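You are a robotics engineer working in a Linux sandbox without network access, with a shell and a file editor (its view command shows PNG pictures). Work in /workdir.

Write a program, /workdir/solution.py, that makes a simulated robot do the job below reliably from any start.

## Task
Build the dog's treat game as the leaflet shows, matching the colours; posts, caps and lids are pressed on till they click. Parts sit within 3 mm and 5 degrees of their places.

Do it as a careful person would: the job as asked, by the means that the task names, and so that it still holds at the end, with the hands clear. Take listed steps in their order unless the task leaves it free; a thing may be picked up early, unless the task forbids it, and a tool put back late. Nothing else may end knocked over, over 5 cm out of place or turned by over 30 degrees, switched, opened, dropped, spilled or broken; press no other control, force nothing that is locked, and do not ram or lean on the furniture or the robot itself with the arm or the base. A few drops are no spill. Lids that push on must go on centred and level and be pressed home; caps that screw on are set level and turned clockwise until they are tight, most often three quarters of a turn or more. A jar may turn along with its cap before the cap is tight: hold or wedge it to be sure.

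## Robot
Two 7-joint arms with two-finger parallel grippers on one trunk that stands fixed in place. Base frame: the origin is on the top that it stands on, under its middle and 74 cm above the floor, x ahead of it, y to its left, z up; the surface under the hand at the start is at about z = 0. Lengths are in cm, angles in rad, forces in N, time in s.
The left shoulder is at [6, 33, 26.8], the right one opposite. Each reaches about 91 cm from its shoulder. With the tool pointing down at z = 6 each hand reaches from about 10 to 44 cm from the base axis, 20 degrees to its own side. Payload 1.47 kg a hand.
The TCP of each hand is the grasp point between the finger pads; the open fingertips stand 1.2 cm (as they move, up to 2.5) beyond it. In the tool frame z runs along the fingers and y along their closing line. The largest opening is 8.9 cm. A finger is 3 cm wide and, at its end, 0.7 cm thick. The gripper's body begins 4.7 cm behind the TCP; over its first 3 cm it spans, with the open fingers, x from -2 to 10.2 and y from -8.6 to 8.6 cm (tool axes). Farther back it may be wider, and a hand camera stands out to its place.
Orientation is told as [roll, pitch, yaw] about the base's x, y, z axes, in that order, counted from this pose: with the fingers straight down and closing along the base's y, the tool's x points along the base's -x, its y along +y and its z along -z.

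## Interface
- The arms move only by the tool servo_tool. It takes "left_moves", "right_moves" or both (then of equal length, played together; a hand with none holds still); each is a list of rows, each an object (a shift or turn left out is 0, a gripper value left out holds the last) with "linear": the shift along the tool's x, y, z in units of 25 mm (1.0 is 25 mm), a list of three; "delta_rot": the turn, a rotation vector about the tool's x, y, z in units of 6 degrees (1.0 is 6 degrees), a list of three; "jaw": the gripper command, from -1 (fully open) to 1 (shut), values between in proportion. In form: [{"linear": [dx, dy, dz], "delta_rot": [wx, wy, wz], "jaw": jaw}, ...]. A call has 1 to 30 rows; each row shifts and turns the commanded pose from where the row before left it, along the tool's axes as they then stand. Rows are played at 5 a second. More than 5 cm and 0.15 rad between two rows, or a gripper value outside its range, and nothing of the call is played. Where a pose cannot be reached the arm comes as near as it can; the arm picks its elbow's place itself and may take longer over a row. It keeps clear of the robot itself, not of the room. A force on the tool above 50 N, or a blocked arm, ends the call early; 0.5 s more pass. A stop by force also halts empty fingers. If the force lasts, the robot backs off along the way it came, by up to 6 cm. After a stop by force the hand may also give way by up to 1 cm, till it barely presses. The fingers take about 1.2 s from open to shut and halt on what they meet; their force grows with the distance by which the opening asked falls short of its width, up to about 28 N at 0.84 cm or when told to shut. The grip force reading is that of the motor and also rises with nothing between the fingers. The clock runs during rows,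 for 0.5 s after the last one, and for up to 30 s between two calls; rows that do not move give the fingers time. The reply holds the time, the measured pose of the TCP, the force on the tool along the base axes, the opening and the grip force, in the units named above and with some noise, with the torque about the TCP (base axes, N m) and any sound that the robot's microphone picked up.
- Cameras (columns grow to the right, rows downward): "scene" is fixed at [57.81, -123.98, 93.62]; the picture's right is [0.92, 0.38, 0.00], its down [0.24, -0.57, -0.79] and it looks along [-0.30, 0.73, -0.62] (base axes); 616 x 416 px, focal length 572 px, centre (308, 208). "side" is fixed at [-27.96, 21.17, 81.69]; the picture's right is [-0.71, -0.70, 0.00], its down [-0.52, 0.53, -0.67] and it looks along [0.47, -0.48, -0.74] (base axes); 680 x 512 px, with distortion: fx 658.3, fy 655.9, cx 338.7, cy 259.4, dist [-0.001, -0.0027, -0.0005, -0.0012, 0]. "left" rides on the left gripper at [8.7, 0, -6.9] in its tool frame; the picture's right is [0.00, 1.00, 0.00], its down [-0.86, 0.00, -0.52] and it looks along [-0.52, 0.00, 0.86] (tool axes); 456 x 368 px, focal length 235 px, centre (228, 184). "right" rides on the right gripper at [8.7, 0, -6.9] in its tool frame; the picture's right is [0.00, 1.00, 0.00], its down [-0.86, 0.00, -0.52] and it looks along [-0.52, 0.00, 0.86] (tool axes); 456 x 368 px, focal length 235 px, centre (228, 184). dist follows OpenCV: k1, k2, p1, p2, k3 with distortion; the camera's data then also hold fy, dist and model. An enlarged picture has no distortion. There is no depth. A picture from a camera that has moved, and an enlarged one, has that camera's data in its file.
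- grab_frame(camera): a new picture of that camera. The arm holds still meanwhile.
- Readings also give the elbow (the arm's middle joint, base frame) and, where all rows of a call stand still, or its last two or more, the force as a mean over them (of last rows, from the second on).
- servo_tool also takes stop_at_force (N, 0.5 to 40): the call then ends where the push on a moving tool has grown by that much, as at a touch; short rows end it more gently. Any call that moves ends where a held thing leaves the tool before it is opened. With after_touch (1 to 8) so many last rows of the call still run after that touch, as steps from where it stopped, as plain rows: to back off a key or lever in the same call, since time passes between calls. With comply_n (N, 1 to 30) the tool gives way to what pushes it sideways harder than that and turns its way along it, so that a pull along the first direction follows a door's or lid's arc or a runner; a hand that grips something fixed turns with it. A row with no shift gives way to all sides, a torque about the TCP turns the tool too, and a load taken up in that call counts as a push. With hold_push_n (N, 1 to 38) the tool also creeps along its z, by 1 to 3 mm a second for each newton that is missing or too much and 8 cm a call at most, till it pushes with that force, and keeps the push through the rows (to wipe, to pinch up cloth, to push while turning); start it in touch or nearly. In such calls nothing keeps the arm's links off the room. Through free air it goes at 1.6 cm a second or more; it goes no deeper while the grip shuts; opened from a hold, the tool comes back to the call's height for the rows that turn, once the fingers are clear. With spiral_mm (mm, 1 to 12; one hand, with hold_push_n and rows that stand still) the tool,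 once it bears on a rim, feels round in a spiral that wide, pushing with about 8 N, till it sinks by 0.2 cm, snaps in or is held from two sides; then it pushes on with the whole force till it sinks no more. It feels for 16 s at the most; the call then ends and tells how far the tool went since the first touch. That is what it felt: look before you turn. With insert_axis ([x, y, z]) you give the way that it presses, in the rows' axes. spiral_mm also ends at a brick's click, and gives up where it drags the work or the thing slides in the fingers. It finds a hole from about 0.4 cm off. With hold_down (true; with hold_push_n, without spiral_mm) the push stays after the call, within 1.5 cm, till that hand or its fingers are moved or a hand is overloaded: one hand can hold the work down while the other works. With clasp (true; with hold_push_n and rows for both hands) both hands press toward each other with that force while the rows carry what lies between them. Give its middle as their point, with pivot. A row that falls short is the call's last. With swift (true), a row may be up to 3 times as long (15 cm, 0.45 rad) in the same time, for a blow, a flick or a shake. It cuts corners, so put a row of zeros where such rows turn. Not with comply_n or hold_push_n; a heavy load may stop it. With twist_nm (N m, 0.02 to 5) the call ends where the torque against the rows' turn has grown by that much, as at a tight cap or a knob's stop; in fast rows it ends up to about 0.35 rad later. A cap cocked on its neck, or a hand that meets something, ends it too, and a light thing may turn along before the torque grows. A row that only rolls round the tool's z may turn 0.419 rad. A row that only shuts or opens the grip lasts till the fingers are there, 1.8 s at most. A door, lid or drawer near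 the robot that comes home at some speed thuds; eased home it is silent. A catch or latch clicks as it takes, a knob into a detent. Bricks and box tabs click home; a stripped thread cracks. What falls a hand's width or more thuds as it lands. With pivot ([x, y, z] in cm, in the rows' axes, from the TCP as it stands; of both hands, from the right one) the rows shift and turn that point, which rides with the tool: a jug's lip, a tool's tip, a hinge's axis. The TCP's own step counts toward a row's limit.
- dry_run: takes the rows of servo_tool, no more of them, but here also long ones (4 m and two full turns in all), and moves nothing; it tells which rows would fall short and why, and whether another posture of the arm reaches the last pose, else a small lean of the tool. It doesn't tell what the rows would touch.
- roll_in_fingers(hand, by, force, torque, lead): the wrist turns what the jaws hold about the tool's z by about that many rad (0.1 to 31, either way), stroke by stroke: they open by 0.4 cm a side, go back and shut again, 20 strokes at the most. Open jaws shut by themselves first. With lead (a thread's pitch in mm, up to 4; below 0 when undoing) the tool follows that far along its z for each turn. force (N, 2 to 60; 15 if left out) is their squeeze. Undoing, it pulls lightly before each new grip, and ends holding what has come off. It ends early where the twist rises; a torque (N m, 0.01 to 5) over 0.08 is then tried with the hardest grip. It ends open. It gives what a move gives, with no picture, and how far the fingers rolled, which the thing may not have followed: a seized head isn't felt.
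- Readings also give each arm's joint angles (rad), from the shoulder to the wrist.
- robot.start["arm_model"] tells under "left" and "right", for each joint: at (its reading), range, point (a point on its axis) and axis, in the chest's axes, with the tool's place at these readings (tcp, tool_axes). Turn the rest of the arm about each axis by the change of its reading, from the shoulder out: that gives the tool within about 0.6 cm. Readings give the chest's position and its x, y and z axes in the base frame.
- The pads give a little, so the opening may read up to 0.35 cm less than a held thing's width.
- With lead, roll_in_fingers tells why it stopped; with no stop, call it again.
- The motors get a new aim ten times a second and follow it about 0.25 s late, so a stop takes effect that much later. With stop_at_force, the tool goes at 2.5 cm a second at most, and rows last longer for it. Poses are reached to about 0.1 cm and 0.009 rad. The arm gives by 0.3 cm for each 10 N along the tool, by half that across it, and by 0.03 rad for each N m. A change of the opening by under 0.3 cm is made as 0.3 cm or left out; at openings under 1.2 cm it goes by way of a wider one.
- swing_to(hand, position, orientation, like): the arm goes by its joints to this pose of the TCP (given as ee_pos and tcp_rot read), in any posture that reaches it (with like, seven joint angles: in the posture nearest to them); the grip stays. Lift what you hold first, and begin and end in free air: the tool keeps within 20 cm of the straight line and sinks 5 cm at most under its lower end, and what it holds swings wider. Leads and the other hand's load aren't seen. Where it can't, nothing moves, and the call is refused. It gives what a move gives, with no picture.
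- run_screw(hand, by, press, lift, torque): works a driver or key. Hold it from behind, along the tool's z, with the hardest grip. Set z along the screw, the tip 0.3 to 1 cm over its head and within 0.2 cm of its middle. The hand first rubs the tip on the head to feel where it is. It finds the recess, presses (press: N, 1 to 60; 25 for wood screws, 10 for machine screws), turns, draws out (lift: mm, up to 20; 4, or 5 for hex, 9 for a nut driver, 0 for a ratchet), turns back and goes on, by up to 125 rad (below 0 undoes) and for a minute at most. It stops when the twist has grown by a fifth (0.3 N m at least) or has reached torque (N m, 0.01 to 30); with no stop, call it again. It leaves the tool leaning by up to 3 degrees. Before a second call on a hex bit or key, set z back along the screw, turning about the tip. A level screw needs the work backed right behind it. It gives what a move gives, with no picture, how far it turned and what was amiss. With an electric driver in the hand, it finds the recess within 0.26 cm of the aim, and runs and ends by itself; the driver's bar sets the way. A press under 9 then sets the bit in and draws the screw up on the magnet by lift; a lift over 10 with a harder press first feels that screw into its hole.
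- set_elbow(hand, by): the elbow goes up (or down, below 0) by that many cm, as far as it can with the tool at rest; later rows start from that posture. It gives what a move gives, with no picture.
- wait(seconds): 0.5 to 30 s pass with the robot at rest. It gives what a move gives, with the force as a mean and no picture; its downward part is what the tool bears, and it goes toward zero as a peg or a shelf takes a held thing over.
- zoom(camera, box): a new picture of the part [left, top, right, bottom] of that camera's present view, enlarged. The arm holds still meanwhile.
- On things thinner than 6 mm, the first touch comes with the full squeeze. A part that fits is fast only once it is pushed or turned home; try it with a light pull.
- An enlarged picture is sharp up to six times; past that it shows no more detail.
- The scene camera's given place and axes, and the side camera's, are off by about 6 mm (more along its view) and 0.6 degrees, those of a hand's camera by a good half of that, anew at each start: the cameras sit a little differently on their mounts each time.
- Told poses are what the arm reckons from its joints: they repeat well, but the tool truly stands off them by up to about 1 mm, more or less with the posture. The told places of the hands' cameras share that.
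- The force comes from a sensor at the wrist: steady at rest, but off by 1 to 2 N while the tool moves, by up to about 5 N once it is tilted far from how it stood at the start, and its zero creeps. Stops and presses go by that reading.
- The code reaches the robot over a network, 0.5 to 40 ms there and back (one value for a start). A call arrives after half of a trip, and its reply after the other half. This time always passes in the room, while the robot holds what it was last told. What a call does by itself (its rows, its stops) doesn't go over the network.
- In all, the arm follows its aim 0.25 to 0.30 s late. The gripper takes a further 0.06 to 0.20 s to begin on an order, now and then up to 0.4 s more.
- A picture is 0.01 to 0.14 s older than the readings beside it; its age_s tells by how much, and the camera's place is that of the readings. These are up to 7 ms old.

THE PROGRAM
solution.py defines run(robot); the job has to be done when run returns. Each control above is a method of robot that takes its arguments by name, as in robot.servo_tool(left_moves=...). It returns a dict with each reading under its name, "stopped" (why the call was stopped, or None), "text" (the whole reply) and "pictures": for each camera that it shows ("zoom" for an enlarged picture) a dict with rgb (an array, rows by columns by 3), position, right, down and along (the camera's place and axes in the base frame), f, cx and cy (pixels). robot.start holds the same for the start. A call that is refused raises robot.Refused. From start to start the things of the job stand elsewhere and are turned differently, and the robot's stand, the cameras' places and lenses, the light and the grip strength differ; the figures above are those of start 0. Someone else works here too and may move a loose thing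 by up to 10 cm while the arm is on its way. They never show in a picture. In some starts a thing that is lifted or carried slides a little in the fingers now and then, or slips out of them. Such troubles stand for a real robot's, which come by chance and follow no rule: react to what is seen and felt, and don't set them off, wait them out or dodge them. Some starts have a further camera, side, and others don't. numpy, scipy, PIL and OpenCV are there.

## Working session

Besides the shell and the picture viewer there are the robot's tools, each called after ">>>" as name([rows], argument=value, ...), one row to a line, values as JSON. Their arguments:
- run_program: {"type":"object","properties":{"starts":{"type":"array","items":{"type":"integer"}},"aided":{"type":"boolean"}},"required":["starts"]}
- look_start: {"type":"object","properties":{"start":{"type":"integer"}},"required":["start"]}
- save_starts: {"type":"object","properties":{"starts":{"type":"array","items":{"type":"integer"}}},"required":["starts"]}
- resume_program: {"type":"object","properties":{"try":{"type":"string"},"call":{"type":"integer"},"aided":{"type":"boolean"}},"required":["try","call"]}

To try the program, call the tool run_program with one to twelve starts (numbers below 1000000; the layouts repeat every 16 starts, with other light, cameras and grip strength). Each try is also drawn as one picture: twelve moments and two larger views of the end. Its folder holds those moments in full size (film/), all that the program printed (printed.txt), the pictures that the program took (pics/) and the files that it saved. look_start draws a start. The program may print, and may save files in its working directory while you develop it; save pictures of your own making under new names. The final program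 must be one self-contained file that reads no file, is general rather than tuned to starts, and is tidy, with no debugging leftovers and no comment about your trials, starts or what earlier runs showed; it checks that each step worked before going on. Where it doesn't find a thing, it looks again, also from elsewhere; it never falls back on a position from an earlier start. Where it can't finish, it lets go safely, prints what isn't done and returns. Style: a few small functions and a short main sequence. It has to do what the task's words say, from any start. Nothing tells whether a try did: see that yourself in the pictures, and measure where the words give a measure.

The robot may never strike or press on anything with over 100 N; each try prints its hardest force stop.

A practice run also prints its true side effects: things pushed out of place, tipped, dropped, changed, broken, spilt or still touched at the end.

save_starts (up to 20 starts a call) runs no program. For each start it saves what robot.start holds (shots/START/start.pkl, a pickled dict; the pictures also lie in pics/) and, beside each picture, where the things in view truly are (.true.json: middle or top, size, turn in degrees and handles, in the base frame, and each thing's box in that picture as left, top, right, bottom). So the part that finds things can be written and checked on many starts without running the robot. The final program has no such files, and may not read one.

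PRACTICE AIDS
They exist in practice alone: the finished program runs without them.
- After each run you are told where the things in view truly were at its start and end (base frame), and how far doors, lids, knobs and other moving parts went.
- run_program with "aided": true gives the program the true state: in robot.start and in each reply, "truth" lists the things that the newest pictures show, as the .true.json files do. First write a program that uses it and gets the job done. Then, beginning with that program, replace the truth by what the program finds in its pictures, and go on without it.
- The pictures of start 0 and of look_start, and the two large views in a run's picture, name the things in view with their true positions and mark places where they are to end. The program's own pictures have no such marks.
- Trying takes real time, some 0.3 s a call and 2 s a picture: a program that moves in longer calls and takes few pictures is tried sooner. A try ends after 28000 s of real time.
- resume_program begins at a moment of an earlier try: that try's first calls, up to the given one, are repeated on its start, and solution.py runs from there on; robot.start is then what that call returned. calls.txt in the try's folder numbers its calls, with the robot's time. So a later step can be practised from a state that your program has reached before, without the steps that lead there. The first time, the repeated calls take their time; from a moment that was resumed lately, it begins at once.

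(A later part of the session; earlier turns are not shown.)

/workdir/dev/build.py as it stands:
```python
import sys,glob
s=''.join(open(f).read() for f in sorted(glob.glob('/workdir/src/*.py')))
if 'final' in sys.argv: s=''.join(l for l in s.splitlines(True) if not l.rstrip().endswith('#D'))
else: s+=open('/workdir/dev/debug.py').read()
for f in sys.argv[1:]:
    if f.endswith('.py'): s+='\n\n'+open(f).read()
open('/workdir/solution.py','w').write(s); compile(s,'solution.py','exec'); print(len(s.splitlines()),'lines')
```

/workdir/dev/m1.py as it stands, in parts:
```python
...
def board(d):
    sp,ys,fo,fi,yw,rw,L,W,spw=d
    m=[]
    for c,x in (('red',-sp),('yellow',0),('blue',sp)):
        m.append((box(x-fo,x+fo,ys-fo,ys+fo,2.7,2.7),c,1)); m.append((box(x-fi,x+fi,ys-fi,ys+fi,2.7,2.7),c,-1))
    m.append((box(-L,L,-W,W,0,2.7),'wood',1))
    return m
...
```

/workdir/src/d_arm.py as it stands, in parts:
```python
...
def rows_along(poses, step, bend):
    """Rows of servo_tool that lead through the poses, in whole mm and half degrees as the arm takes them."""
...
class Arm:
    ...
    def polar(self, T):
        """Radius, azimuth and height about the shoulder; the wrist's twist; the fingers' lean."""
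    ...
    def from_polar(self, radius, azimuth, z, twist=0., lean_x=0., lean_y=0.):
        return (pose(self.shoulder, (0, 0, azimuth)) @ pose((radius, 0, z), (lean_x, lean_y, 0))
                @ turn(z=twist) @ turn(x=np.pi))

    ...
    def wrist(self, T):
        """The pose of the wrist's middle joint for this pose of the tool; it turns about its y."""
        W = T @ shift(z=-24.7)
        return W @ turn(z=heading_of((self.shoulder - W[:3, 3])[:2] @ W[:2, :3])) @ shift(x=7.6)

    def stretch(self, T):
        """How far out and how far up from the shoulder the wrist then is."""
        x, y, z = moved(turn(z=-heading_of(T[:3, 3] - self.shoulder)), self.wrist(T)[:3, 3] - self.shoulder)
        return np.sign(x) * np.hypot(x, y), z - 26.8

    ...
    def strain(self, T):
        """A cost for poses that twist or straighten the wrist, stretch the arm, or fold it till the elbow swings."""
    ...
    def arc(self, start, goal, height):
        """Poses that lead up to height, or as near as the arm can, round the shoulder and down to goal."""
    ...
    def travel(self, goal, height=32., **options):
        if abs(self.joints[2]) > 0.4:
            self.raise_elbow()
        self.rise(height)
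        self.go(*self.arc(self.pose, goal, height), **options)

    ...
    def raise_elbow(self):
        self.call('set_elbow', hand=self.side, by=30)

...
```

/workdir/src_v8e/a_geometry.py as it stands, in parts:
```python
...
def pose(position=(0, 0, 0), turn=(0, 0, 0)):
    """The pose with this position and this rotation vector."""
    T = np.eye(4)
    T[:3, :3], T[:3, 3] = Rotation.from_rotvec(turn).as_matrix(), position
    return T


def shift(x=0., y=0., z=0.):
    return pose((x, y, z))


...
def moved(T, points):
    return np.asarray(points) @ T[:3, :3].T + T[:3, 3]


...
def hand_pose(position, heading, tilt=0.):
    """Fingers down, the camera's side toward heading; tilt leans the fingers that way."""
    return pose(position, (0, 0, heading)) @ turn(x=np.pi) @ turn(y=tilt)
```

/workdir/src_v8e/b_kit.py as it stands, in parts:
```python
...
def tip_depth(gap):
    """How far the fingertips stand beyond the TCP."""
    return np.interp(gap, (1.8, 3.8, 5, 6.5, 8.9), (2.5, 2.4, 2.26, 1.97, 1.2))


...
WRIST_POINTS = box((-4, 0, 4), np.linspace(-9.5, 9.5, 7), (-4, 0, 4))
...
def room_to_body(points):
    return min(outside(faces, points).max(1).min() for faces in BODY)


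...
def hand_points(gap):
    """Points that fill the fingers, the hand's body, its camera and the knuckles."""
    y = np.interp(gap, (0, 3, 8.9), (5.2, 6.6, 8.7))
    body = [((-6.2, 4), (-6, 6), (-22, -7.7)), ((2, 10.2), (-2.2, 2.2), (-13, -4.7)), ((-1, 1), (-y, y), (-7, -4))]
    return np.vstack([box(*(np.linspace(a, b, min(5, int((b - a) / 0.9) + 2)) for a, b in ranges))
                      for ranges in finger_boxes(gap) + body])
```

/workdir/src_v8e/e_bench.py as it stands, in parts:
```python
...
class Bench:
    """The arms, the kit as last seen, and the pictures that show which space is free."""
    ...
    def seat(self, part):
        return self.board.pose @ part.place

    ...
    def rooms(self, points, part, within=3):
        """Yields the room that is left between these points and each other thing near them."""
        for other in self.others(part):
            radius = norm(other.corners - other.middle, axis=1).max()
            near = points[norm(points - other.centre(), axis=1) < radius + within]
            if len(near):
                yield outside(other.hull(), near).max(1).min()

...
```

```bash
cd /workdir; grep -n " 75[0-7]\.[0-9] s\| 74[0-9]\.[0-9] s" runs/068_start151/calls.txt | head -20; cat > dev/x21.py <<'E'
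def run(robot):
    b=Bench(robot); a=b.arms[1]
    b.board.pose=pose((24.7,-23.2,0),(0,0,np.radians(-103)))
    for p in b.parts[:-1]: p.base=b.board; p.pose=b.seat(p)
    cup=b.parts[-1]; cup.pose=b.seat(cup)
    a.travel(a.from_polar(30,0.1,32)); a.raise_elbow()
    print(a.joints)
    out=open('map.txt','w')
    for tilt in (-0.75,-0.52,-0.3,0,0.3,0.45,0.6,0.75,0.9,1.05):
        for tw in np.arange(-2.9,2.91,0.13):
            tips=(1.2*np.sin(tilt),0,3.3+1.4*abs(np.sin(tilt)))
            az=a.polar(cup.pose)[1]
            T=pose(cup.pose[:3,3],(0,0,az+tw))@hand_pose(tips,0,tilt)@shift(z=-tip_depth(1.86))
            pts=np.vstack([moved(T,hand_points(2.86)),moved(a.wrist(T),WRIST_POINTS)])
            room=min(b.rooms(pts,cup),default=9); body=room_to_body(pts)
            if room<-0.3 or body<-2: continue
            res=[]
            for d in (0,0.7,1.4):
                G=shift(-d*np.cos(az),-d*np.sin(az))@T
                down=[shift(z=z)@G for z in (12,9,6,3,0)]
                rows=rows_along([a.pose,*a.arc(a.pose,down[0],26),*down[1:]],100,3)
                t=robot.dry_run(right_moves=rows)['text']
                res.append('OK' if 'every row is in reach' in t else 'post' if 'another posture' in t else 'no')
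                if res[-1]=='no': break
            print(f'tilt {tilt} tw {tw:.2f} room {room:.2f} body {body:.2f} strain {a.strain(T):.1f} d {np.hypot(*a.stretch(T)):.1f}',*res,file=out)
E
python3 dev/build.py dev/x21.py
```

```text
495:495 744.1 s dry_run
496:496 744.1 s dry_run
497:497 747.4 s dry_run
498:498 748.5 s servo_tool
499:499 749.5 s servo_tool
500:500 756.1 s servo_tool
501:501 756.9 s servo_tool
1584 lines
```

```bash
cd /workdir; ls; ls dev | tr '\n' ' '; md5sum solution.py dev/final_v8.py; cat dev/x21.py; wc -l src/*
```

```text
dev
pics
runs
shots
solution.py
src
src_old
src_v1
src_v2
src_v3
src_v4
src_v5
src_v6
src_v7
src_v8a
src_v8b
src_v8c
src_v8d
src_v8e
start0
a.png b.png base.py brief.sh build.py c1.py c2.py calls.py debug.py e1.py e10.py e11.py e12.py e13.py e14.py e15.py e16.py e17.py e18.py e19.py e2.py e3.py e4.py e5.py e6.py e7.py e8.py e9.py final_v6.py final_v7.py final_v8.py fix0.npy inhand.pkl inhand_o.pkl lg.sh lib.py m.png m0.png m1.png m1.py m2.png m2.py m3.png m3.py m4.py m5.py measure.py mont.py o1.txt o_a.txt o_b.txt o_new.txt o_new2.txt o_old.txt pics.py s1.py s2.py sol_012.py story.py sub.py summ.py t1.py t10.py t11.py t12.py t13.py t14.py t15.py t16.py t17.py t18.py t19.py t2.py t20.py t21.py t22.py t23.py t24.py t25.py t26.py t27.py t28.py t29.py t3.py t30.py t31.py t32.py t4.py t40.py t41.py t42.py t43.py t44.py t45.py t46.py t47.py t48.py t49.py t5.py t50.py t51.py t52.py t53.py t54.py t55.py t6.py t6v.py t7.py t8.py t9.py util.py vis0.py x1.py x10.py x11.py x12.py x13.py x14.py x2.py x20.py x21.py x3.py x4.py x5.py x6.py x7.py x8.py x9.py efeecbd9338978b71c2859ccb353db9e  solution.py
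8ca6a1d85e048b6debf6c10f22e05758  dev/final_v8.py
def run(robot):
    b=Bench(robot); a=b.arms[1]
    b.board.pose=pose((24.7,-23.2,0),(0,0,np.radians(-103)))
    for p in b.parts[:-1]: p.base=b.board; p.pose=b.seat(p)
    cup=b.parts[-1]; cup.pose=b.seat(cup)
    a.travel(a.from_polar(30,0.1,32)); a.raise_elbow()
    print(a.joints)
    out=open('map.txt','w')
    for tilt in (-0.75,-0.52,-0.3,0,0.3,0.45,0.6,0.75,0.9,1.05):
        for tw in np.arange(-2.9,2.91,0.13):
            tips=(1.2*np.sin(tilt),0,3.3+1.4*abs(np.sin(tilt)))
            az=a.polar(cup.pose)[1]
            T=pose(cup.pose[:3,3],(0,0,az+tw))@hand_pose(tips,0,tilt)@shift(z=-tip_depth(1.86))
            pts=np.vstack([moved(T,hand_points(2.86)),moved(a.wrist(T),WRIST_POINTS)])
            room=min(b.rooms(pts,cup),default=9); body=room_to_body(pts)
            if room<-0.3 or body<-2: continue
            res=[]
            for d in (0,0.7,1.4):
                G=shift(-d*np.cos(az),-d*np.sin(az))@T
                down=[shift(z=z)@G for z in (12,9,6,3,0)]
                rows=rows_along([a.pose,*a.arc(a.pose,down[0],26),*down[1:]],100,3)
                t=robot.dry_run(right_moves=rows)['text']
                res.append('OK' if 'every row is in reach' in t else 'post' if 'another posture' in t else 'no')
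                if res[-1]=='no': break
            print(f'tilt {tilt} tw {tw:.2f} room {room:.2f} body {body:.2f} strain {a.strain(T):.1f} d {np.hypot(*a.stretch(T)):.1f}',*res,file=out)
   85 src/a_geometry.py
  203 src/b_kit.py
  288 src/c_vision.py
  199 src/d_arm.py
  213 src/e_bench.py
  187 src/f_plan.py
  353 src/g_steps.py
 1528 total
```

```bash
cd /workdir; cp -r src src_v9a; cat src/a_geometry.py src/b_kit.py src/d_arm.py
```

```text
"""Builds the dog's treat game: posts, tubes, caps, lids and cups, in the leaflet's order.

Lengths are in cm, angles in rad. A pose is a 4 x 4 matrix.
"""
from contextlib import suppress
from dataclasses import dataclass
from functools import lru_cache, partial
from itertools import product

import cv2
import numpy as np
from numpy.linalg import inv, norm
from scipy.optimize import least_squares
from scipy.spatial import ConvexHull
from scipy.spatial.transform import Rotation


# ---------------------------------------------------------------- geometry

def pose(position=(0, 0, 0), turn=(0, 0, 0)):
    """The pose with this position and this rotation vector."""
    T = np.eye(4)
    T[:3, :3], T[:3, 3] = Rotation.from_rotvec(turn).as_matrix(), position
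    return T


def shift(x=0., y=0., z=0.):
    return pose((x, y, z))


def turn(x=0., y=0., z=0.):
    return pose(turn=(x, y, z))


def turn_of(T):
    return Rotation.from_matrix(T[:3, :3]).as_rotvec()


def heading_of(direction):
    return np.arctan2(direction[1], direction[0])


def moved(T, points):
    return np.asarray(points) @ T[:3, :3].T + T[:3, 3]


def unlike(A, B):
    """How much two poses differ: 1 for 15 cm, or for 20 degrees."""
    return norm((A - B)[:3, 3]) / 15 + norm((A - B)[:3, :3]) / 0.5


def wrap(angle):
    return (angle + np.pi) % (2 * np.pi) - np.pi


def box(xs, ys, zs):
    return np.array(list(product(xs, ys, zs)), float)


def lathe(*rings, n=36):
    """Points on circles about z, each given as (radius, height)."""
    a = np.arange(n) * 2 * np.pi / n
    return np.vstack([np.c_[r * np.cos(a), r * np.sin(a), np.full(n, z)] for r, z in rings])


def faces_of(points):
    """The planes that bound the points' convex hull."""
    return np.unique(ConvexHull(points).equations.round(3), axis=0)


def outside(faces, points):
    """How far each point lies outside each plane."""
    return points @ faces[:, :3].T + faces[:, 3]


def hides(faces, eye, points):
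    """Whether that convex solid is in the way from the eye to each point."""
    a, b = outside(faces, eye), outside(faces, points)
    crossing = a / (a - b + 1e-12)
    return np.where(a >= b, crossing, 0).max(1) < np.minimum(np.where(a < b, crossing, 1).min(1), 1)


def hand_pose(position, heading, tilt=0.):
    """Fingers down, the camera's side toward heading; tilt leans the fingers that way."""
    return pose(position, (0, 0, heading)) @ turn(x=np.pi) @ turn(y=tilt)


# ---------------------------------------------------------------- the kit and the hand
# A part's frame has its origin in the middle of its foot, z up and x along its slot or pins.
# The board's x runs along the row of sockets.

SOCKETS = {'red': -9.6, 'yellow': 0., 'blue': 9.6}
SOCKET_ROW, WELL_ROW, BOARD_TOP = 4., -4.32, 2.7


@dataclass
class Kind:
    symmetry: int           # turns about z that leave it the same; 0 for a round one
    width: float = 0.       # between the fingers
    grip: float = 0.        # height down to which the fingertips take it
    seat: float = 0.        # height of its foot in the finished game
    depth: float = 0.       # how far it sinks from the first touch to there
    edge: float = 0.        # from its axis to the edge that goes in first; below 0 if it goes over its mate
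    hover: float = 0.       # from this far above, the camera sees it and its place apart
    press_gap: float = 0.   # opening of the fingertips that press it home; 0 if it does not click
    most_tilt: float = 0.8  # of the hand that puts it in
    on_side: float = 90.    # its tilt, in degrees, when it has fallen over


KINDS = {
    'board': Kind(1),
    'post': Kind(2, 3.0, 9.0, 0.9, 1.8, 2.12, 12., 1.3),
    'tube': Kind(2, 4.4, 6.6, 4.1, 2.65, 0., 7.5),
    'cap': Kind(4, 3.8, 0.25, 11.7, 1.2, -2.2, 6.5, 1.3, most_tilt=0.65),
    'lid': Kind(0, 5.0, 0.25, 13.05, 1.05, -2.25, 8.5, 2.2, most_tilt=0.35),
    'cup': Kind(0, 1.86, 3.3, 1.9, 0.8, 2.5, 11., most_tilt=0.95, on_side=115.),
}


@dataclass
class Piece:
    """A convex solid, or a hole in one, whose outline is looked for in the pictures."""
    corners: np.ndarray
    colour: str
    hole: bool = False
    shows: tuple = (True, False)    # whether it shows on a standing thing (True), on a lying one (False)


def square(half, *heights):
    return box((-half, half), (-half, half), heights)


def board_pieces(colour):
    pieces = [Piece(box((-14.5, 14.5), (-8.5, 8.5), (0.3, BOARD_TOP)), colour)]
    for name, x in SOCKETS.items():
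        pieces += [Piece(square(half, BOARD_TOP) + (x, SOCKET_ROW, 0), name, hole)
                   for half, hole in ((2.2, False), (1.56, True))]
        pieces.append(Piece(lathe((2.63, BOARD_TOP)) + (x, WELL_ROW, 0), 'pale', hole=True))
    return pieces


def tube_pieces(colour):
    bosses = [moved(shift(z=6.5) @ turn(y=side * np.pi / 2), lathe((0.8, 2.15), (0.8, 3.1))) for side in (1, -1)]
    return [Piece(lathe((2.2, 0), (2.2, 0.8)), colour), Piece(lathe((2.2, 0), (2.2, 10)), colour, shows=(False,)),
            Piece(lathe((1.93, 10)), colour, hole=True, shows=(True,)),
            *[Piece(corners, colour, shows=(True,)) for corners in (lathe((2.2, 10)), *bosses)]]


TUBE_MOUTH = faces_of(lathe((2, 9.6), (2, 9.7), n=12))  # no outline shows through it

SHAPES = {
    'board': board_pieces,
    'post': lambda colour: [Piece(square(1.486, 0.01, 11.99), colour)],
    'tube': tube_pieces,
    'cap': lambda colour: [Piece(square(1.885, 0.01, 1.99), colour)],
    'lid': lambda colour: [Piece(lathe((2.5, 0), (2.5, 1.5)), colour)],
    'cup': lambda colour: [Piece(lathe((2.5, 0), (2.5, 1.2), (1.7, 3.1)), colour),
                           Piece(lathe((0.93, 3), (0.93, 4.6)), colour)],
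}


def marks(name):
    """What the outline does not tell: a face's normal, points on a hollow in it and points beside them."""
    if name == 'post':
        cuts = [((0, 0, 1), box((-1.2, -0.9, 0.9, 1.2), [0], [12]))]
        cuts += [((x, 0, 0), box([1.5 * x], [0], (10.4, 10.8, 11.2, 11.6))) for x in (1, -1)]
        return [(normal, cut, cut + (0, 1, 0), cut - (0, 1, 0)) for normal, cut in cuts]
    if name == 'cap':
        ring = np.vstack([moved(turn(z=i * np.pi / 2), box([1], (-0.6, 0, 0.6), [0])) for i in range(4)])
        return [((0, 0, -1), 1.3 * ring, 1.72 * ring)]
    return [((0, 0, -1), lathe((1.95, 0)), lathe((2.36, 0)))] if name == 'lid' else []


class Thing:
    def __init__(self, name, colour, place=None):
        self.name, self.colour, self.kind = name, colour, KINDS[name]
        self.pieces = SHAPES[name](colour)
        self.corners = np.vstack([piece.corners for piece in self.pieces])
        self.middle, self.height = (self.corners.min(0) + self.corners.max(0)) / 2, self.corners[:, 2].max()
        pins = box((-4.5, 4.5), (0,), (6.5,)) if name == 'tube' else self.corners[:0]
        self.faces = faces_of(np.vstack([self.corners, pins]))
        self.place = None if place is None else shift(*place, self.kind.seat)   # on the board
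        self.local = self.base = None   # once it is built in, its base is the board and it moves with that
        self.taken_from = None          # its pose when it was last picked up
        self.presses, self.clicked, self.done = 0, False, False

    def __str__(self):
        return self.name if self.name in ('board', 'tube') else f'{self.colour} {self.name}'

    @property
    def pose(self):
        return self.base.pose @ self.local if self.base else self.local

    @pose.setter
    def pose(self, T):
        self.local = inv(self.base.pose) @ T if self.base else T

    def rest_on(self, base):
        self.base, self.pose = base, self.pose

    def centre(self):
        return moved(self.pose, self.middle)

    def points(self):
        """Points all over it, where it now is."""
        return moved(self.pose, np.vstack([self.corners * (1, 1, share) for share in np.linspace(0, 1, 6)]))

    def upright(self):
        return self.pose[2, 2] > 0.9

    def lowest(self):
        return moved(self.pose, self.corners)[:, 2].min()

    def in_well(self):
        return 1.5 < self.lowest() < BOARD_TOP - 0.1

    def rests(self):
        """Poses in which it can lie on the table, with its middle over the origin."""
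        tilts = (0, self.kind.on_side, 180)[:3 if self.name == 'cup' else 2]
        poses = [turn(x=np.radians(tilt)) @ shift(*-self.middle) for tilt in tilts]
        return [shift(z=-moved(T, self.corners)[:, 2].min()) @ T for T in poses]

    def lean(self):
        """The turn, in its own frame, that would lay it flat."""
        up = self.pose[2, :3]
        side = np.pi / 2 * round(heading_of(up) / (np.pi / 2)) if self.name in ('post', 'cap') else heading_of(up)
        ups = [moved(turn(z=side) @ turn(y=tilt), (0, 0, 1)) for tilt in np.radians((0, self.kind.on_side, 180))]
        return np.cross(max(ups, key=up.dot), up)

    def settle(self, tolerance=0.12):
        """Lays it flat on the table or the board, if it is within that angle of lying so."""
        if norm(self.lean()) < tolerance:
            self.pose = self.pose @ shift(*self.middle) @ turn(*self.lean()) @ shift(*-self.middle)
        level = 0 if self.lowest() < 2 else BOARD_TOP
        if self.lowest() < level + 0.9:
            self.pose = shift(z=level - self.lowest()) @ self.pose

    def hull(self):
        return self.faces @ inv(self.pose)


def parts_in_order():
    sockets = [(colour, (x, SOCKET_ROW)) for colour, x in SOCKETS.items()]
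    between = [(x / 2, SOCKET_ROW) for x in SOCKETS.values() if x]
    return ([Thing('post', *socket) for socket in sockets] + [Thing('tube', 'pale', place) for place in between]
            + [Thing('cap', *socket) for socket in sockets] + [Thing('lid', 'orange', place) for place in between]
            + [Thing('cup', 'green', (x, WELL_ROW)) for x in SOCKETS.values()])


def alike(part, T):
    """The poses in which the part would look the same as at T."""
    n = part.kind.symmetry or 48
    return [T @ turn(z=2 * np.pi * i / n) for i in range(n)]


def tip_depth(gap):
    """How far the fingertips stand beyond the TCP."""
    return np.interp(gap, (1.8, 3.8, 5, 6.5, 8.9), (2.5, 2.4, 2.26, 1.97, 1.2))


def finger_boxes(gap):
    """The fingers as ranges of x, y and z in the tool's frame."""
    y, tip = gap / 2, tip_depth(gap)
    one = [((-1.5, 1.5), (y, y + 0.8), (tip - 1.7, tip)), ((-1.5, 1.5), (y, y + 1.9), (tip - 4.2, tip - 1.7)),
           ((-2, 2), (y, y + 4.2), (-8, tip - 4.7))]
    return one + [(xs, (-ys[1], -ys[0]), zs) for xs, ys, zs in one]


WRIST_POINTS = box((-4, 0, 4), np.linspace(-9.5, 9.5, 7), (-4, 0, 4))

# The robot's fixed body: the foot, plate and leaning pole of its trunk, and the columns of its arms.
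BODY = [faces_of(points) for points in (
    lathe((5, 0), (5, 4.5), (3.5, 9), n=12), box((-14, 7.2), (-2.7, 2.7), (9, 10.4)),
    moved(shift(-0.8, 0, 10) @ turn(y=-0.22), lathe((1.6, 0), (1.6, 80), n=8)),
    *[lathe((6.4, 0), (4, 30), n=12) + (6, y, 0) for y in (33, -33)])]


def room_to_body(points):
    return min(outside(faces, points).max(1).min() for faces in BODY)


@lru_cache
def hand_points(gap):
    """Points that fill the fingers, the hand's body, its camera and the knuckles."""
    y = np.interp(gap, (0, 3, 8.9), (5.2, 6.6, 8.7))
    body = [((-6.2, 4), (-6, 6), (-22, -7.7)), ((2, 10.2), (-2.2, 2.2), (-13, -4.7)), ((-1, 1), (-y, y), (-7, -4))]
    return np.vstack([box(*(np.linspace(a, b, min(5, int((b - a) / 0.9) + 2)) for a, b in ranges))
                      for ranges in finger_boxes(gap) + body])


# ---------------------------------------------------------------- the arms

class Trouble(Exception):
    """A step did not work; it may be tried again after a new look."""


def rows_along(poses, step, bend):
    """Rows of servo_tool that lead through the poses, in whole mm and half degrees as the arm takes them."""
    rows, now = [], poses[0]
    for a, b in zip(poses, poses[1:]):
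        change = inv(a) @ b
        n = int(max(norm(change[:3, 3]) / step, norm(turn_of(change)) / bend)) + 1
        for share in np.arange(1, n + 1) / n:
            rest = inv(now) @ a @ pose(change[:3, 3] * share, turn_of(change) * share)
            way, degrees = (rest[:3, 3] * 10).round() / 10, (np.degrees(turn_of(rest)) * 2).round() / 2
            rows.append({'linear': (way / 2.5).tolist(), 'delta_rot': (degrees / 6).tolist()})
            now = now @ pose(way, np.radians(degrees))
    return rows


class Arm:
    REACH = 63.5    # from the shoulder to the wrist
    INWARD = 1.3    # how far it can swing toward the middle and stay well clear of the trunk

    def __init__(self, robot, side):
        self.robot, self.side = robot, side
        self.sign = 1 if side == 'left' else -1
        self.shoulder = np.array([6., 33. * self.sign, 0.])
        self.mount_error, self.calibrated, self.parked, self.clicks = np.eye(4), False, False, 0
        self.load = self.held = None    # what it holds, and the pose of that in the tool's frame
        self.mishaps = []               # poses at which something went wrong
        self.beyond = []                # poses that turned out to be out of reach
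        self.table_hues = [TABLE_HUE] * 2   # as expected, and then as each picture of its camera has shown it
        self.read(robot.start)

    def read(self, reply):
        def reading(name):
            return np.array(reply[f'{self.side}_{name}'])
        self.pose = pose(reading('ee_pos'), Rotation.from_euler('xyz', reading('tcp_rot')).as_rotvec()) @ turn(y=np.pi)
        self.gap, self.joints = float(reading('finger_gap')), reading('joint angles')
        self.clicks += 'snap' in reply['text']
        log_reply(self, reply)  #D

    def call(self, control, **arguments):
        """Uses one of the robot's controls; returns why it was cut short, if it was."""
        try:
            reply = getattr(self.robot, control)(**arguments)
        except self.robot.Refused as refusal:
            raise Trouble(str(refusal)) from refusal
        self.read(reply)
        if self.load and (self.gap < 1 or 'left the tool' in str(reply['stopped'])):
            self.load.pose, self.load = pose(self.pose[:3, 3] * (1, 1, 0)), None
            raise Trouble('it slipped out of the fingers')
        if self.load:
            self.load.pose = self.pose @ self.held
        return reply['stopped']

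    def play(self, rows, **options):
        self.parked = False
        for i in range(0, len(rows), 30):
            stopped = self.call('servo_tool', **{self.side + '_moves': rows[i:i + 30]}, **options)
            if stopped:
                return stopped

    def move(self, *poses, step=3.5, bend=0.13, **options):
        return self.play(rows_along([self.pose, *poses], step, bend), **options)

    def go(self, *poses, within=0.8, **options):
        """Moves through free air, and makes sure of arriving."""
        stopped = self.move(*poses, **options)
        if stopped or norm((self.pose - poses[-1])[:3, 3]) > within:
            self.fail(poses[-1], stopped or f'the {self.side} hand fell short of its aim')

    def fail(self, T, reason):
        self.mishaps.append(T)
        raise Trouble(reason)

    def grip(self, gap):
        self.play([{'jaw': float(np.clip(1 - 2 * gap / 8.9, -1, 1))}])

    def look(self):
        self.call('wait', seconds=0.6)
        picture = self.robot.grab_frame(camera=self.side)['pictures'][self.side]
        self.table_hues.append(commonest_hue(picture['rgb']))
        return View(picture, self)

    def zoom(self, view, points, margin=0.8):
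        """An enlarged picture of these points; view is the camera's present one."""
        uv = np.clip(view.project(points), 0, view.size)
        span = np.ptp(uv, axis=0) + 2 * margin * view.scale(points.mean(0))
        size = view.size * np.clip((span / view.size).max(), 0.2, 1)
        corner = np.clip((uv.min(0) + uv.max(0) - size) / 2, 0, view.size - size)
        reply = self.robot.zoom(camera=self.side, box=[int(v) for v in (*corner, *(corner + size))])
        return View(reply['pictures']['zoom'], self)

    def polar(self, T):
        """Radius, azimuth and height about the shoulder; the wrist's twist; the fingers' lean."""
        x, y, z = T[:3, 3] - self.shoulder
        azimuth = np.arctan2(y, x)
        R = turn(z=-azimuth) @ T @ turn(x=np.pi)
        axis = np.cross((0, 0, 1), R[:3, 2])
        lean = axis * np.arccos(np.clip(R[2, 2], -1, 1)) / max(norm(axis), 1e-9)
        return np.r_[np.hypot(x, y), azimuth, z, turn_of(turn(*-lean) @ R)[2], lean[:2]]

    def from_polar(self, radius, azimuth, z, twist=0., lean_x=0., lean_y=0.):
        return (pose(self.shoulder, (0, 0, azimuth)) @ pose((radius, 0, z), (lean_x, lean_y, 0))
                @ turn(z=twist) @ turn(x=np.pi))

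    def clear_of_trunk(self, azimuth, margin=0.):
        return self.sign * np.clip(self.sign * azimuth, margin - self.INWARD, 2)

    def wrist(self, T):
        """The pose of the wrist's middle joint for this pose of the tool; it turns about its y."""
        W = T @ shift(z=-24.7)
        return W @ turn(z=heading_of((self.shoulder - W[:3, 3])[:2] @ W[:2, :3])) @ shift(x=7.6)

    def stretch(self, T):
        """How far out and how far up from the shoulder the wrist then is."""
        x, y, z = moved(turn(z=-heading_of(T[:3, 3] - self.shoulder)), self.wrist(T)[:3, 3] - self.shoulder)
        return np.sign(x) * np.hypot(x, y), z - 26.8

    def headroom(self, T):
        """How far the hand can rise from this pose."""
        out, up = self.stretch(T)
        return np.sqrt(max(self.REACH ** 2 - out ** 2, 0)) - up

    def strain(self, T):
        """A cost for poses that twist or straighten the wrist, stretch the arm, or fold it till the elbow swings."""
        (out, up), (twist, _, lean_in) = self.stretch(T), self.polar(T)[3:]
        swing = np.interp(np.hypot(out, up), (10.3, 12, 15), (0.6, 0.35, 0))
        x, y, _ = moved(T, [(0, 0, -8), (9, 0, -9)]).T     # the hand's body and its camera
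        from_columns = min(np.hypot(x - self.shoulder[0], abs(y) - abs(self.shoulder[1])) - (13.8, 10))
        if (out < 7 or np.hypot(out, up) < 10.3 or abs(twist) + swing > 2.75 or self.headroom(T) < 15
                or from_columns < 0 or any(unlike(T, old) < 0.4 for old in self.beyond)):
            return np.inf
        mishaps = sum(max(0, 2 - unlike(T, old)) for old in self.mishaps)
        return (0.2 * twist ** 2 + 4 * max(0, -lean_in) * (out < 38) + max(0, out - 48) / 10 + 10 * swing
                + 3 * max(0, 1.5 - from_columns) + 4 * mishaps)

    def arc(self, start, goal, height):
        """Poses that lead up to height, or as near as the arm can, round the shoulder and down to goal."""
        a, b = self.polar(start), self.polar(goal)
        if start is self.pose:
            wound = self.sign * self.joints[6]
            a[3] = wound + wrap(a[3] - wound)
        a[2], b[2] = max(a[2], height), max(b[2], height)
        poses = [self.from_polar(*v) for v in np.linspace(a, b, 9)]
        return [shift(z=min(0, self.headroom(T))) @ T for T in poses] + [goal]

    def rise(self, height):
        """Lifts the hand to that height, or as near as it reaches; slantwise if the other arm is in the way."""
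        def missing(height):
            return min(height - self.pose[2, 3], self.headroom(self.pose))

        if missing(height) > 0.5:
            self.move(shift(z=missing(height)) @ self.pose)
        if missing(min(height, 26)) > 2:
            ways = [moved(turn(z=self.polar(self.pose)[1] - self.sign * aside), (-slant, 0, 1)) * missing(height)
                    for slant, aside in product((0.5, 1, 1.6), (0, 0.8, 1.6, -0.8))]
            way = next((way for way in ways if self.reaches([shift(*way) @ self.pose])), ways[0])
            self.go(shift(*way) @ self.pose, within=2, stop_at_force=6)

    def travel(self, goal, height=32., **options):
        if abs(self.joints[2]) > 0.4:
            self.raise_elbow()
        self.rise(height)
        self.go(*self.arc(self.pose, goal, height), **options)

    def reaches(self, poses):
        rows = rows_along([self.pose, *poses], step=100, bend=3)
        try:
            text = self.robot.dry_run(**{self.side + '_moves': rows})['text']  #D
            if 'every row is in reach' not in text: log('   dry', len(rows), text[:700])  #D
            return 'every row is in reach' in text  #D
            return 'every row is in reach' in self.robot.dry_run(**{self.side + '_moves': rows})['text']
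        except self.robot.Refused:
            return False

    def raise_elbow(self):
        self.call('set_elbow', hand=self.side, by=30)

    def untangle(self):
        """Swings back to the plain posture if the upper arm or the wrist has turned over; tells whether it did."""
        if max(abs(self.joints[[2, 4]])) > 1.7:
            self.rise(31)
            for azimuth in (self.clear_of_trunk(self.polar(self.pose)[1]), 0.):
                with suppress(Trouble):
                    self.call('swing_to', hand=self.side, position=self.from_polar(38, azimuth, 42)[:3, 3].tolist(),
                              orientation=[0, 0, wrap(azimuth + np.pi)], like=[azimuth, -0.3, 0, 1.6, 0, 1.9, 0])
                    log('untangled', self.joints)  #D
                    return True
        return False

    def park(self, away_from):
        spots = [self.from_polar(28, azimuth * self.sign, 45) for azimuth in (0.25, 0.7, 1.2)]
        self.travel(next((T for T in spots if norm((T[:3, 3] - away_from)[:2]) > 36), spots[-1]), height=42)
        self.parked = True
```

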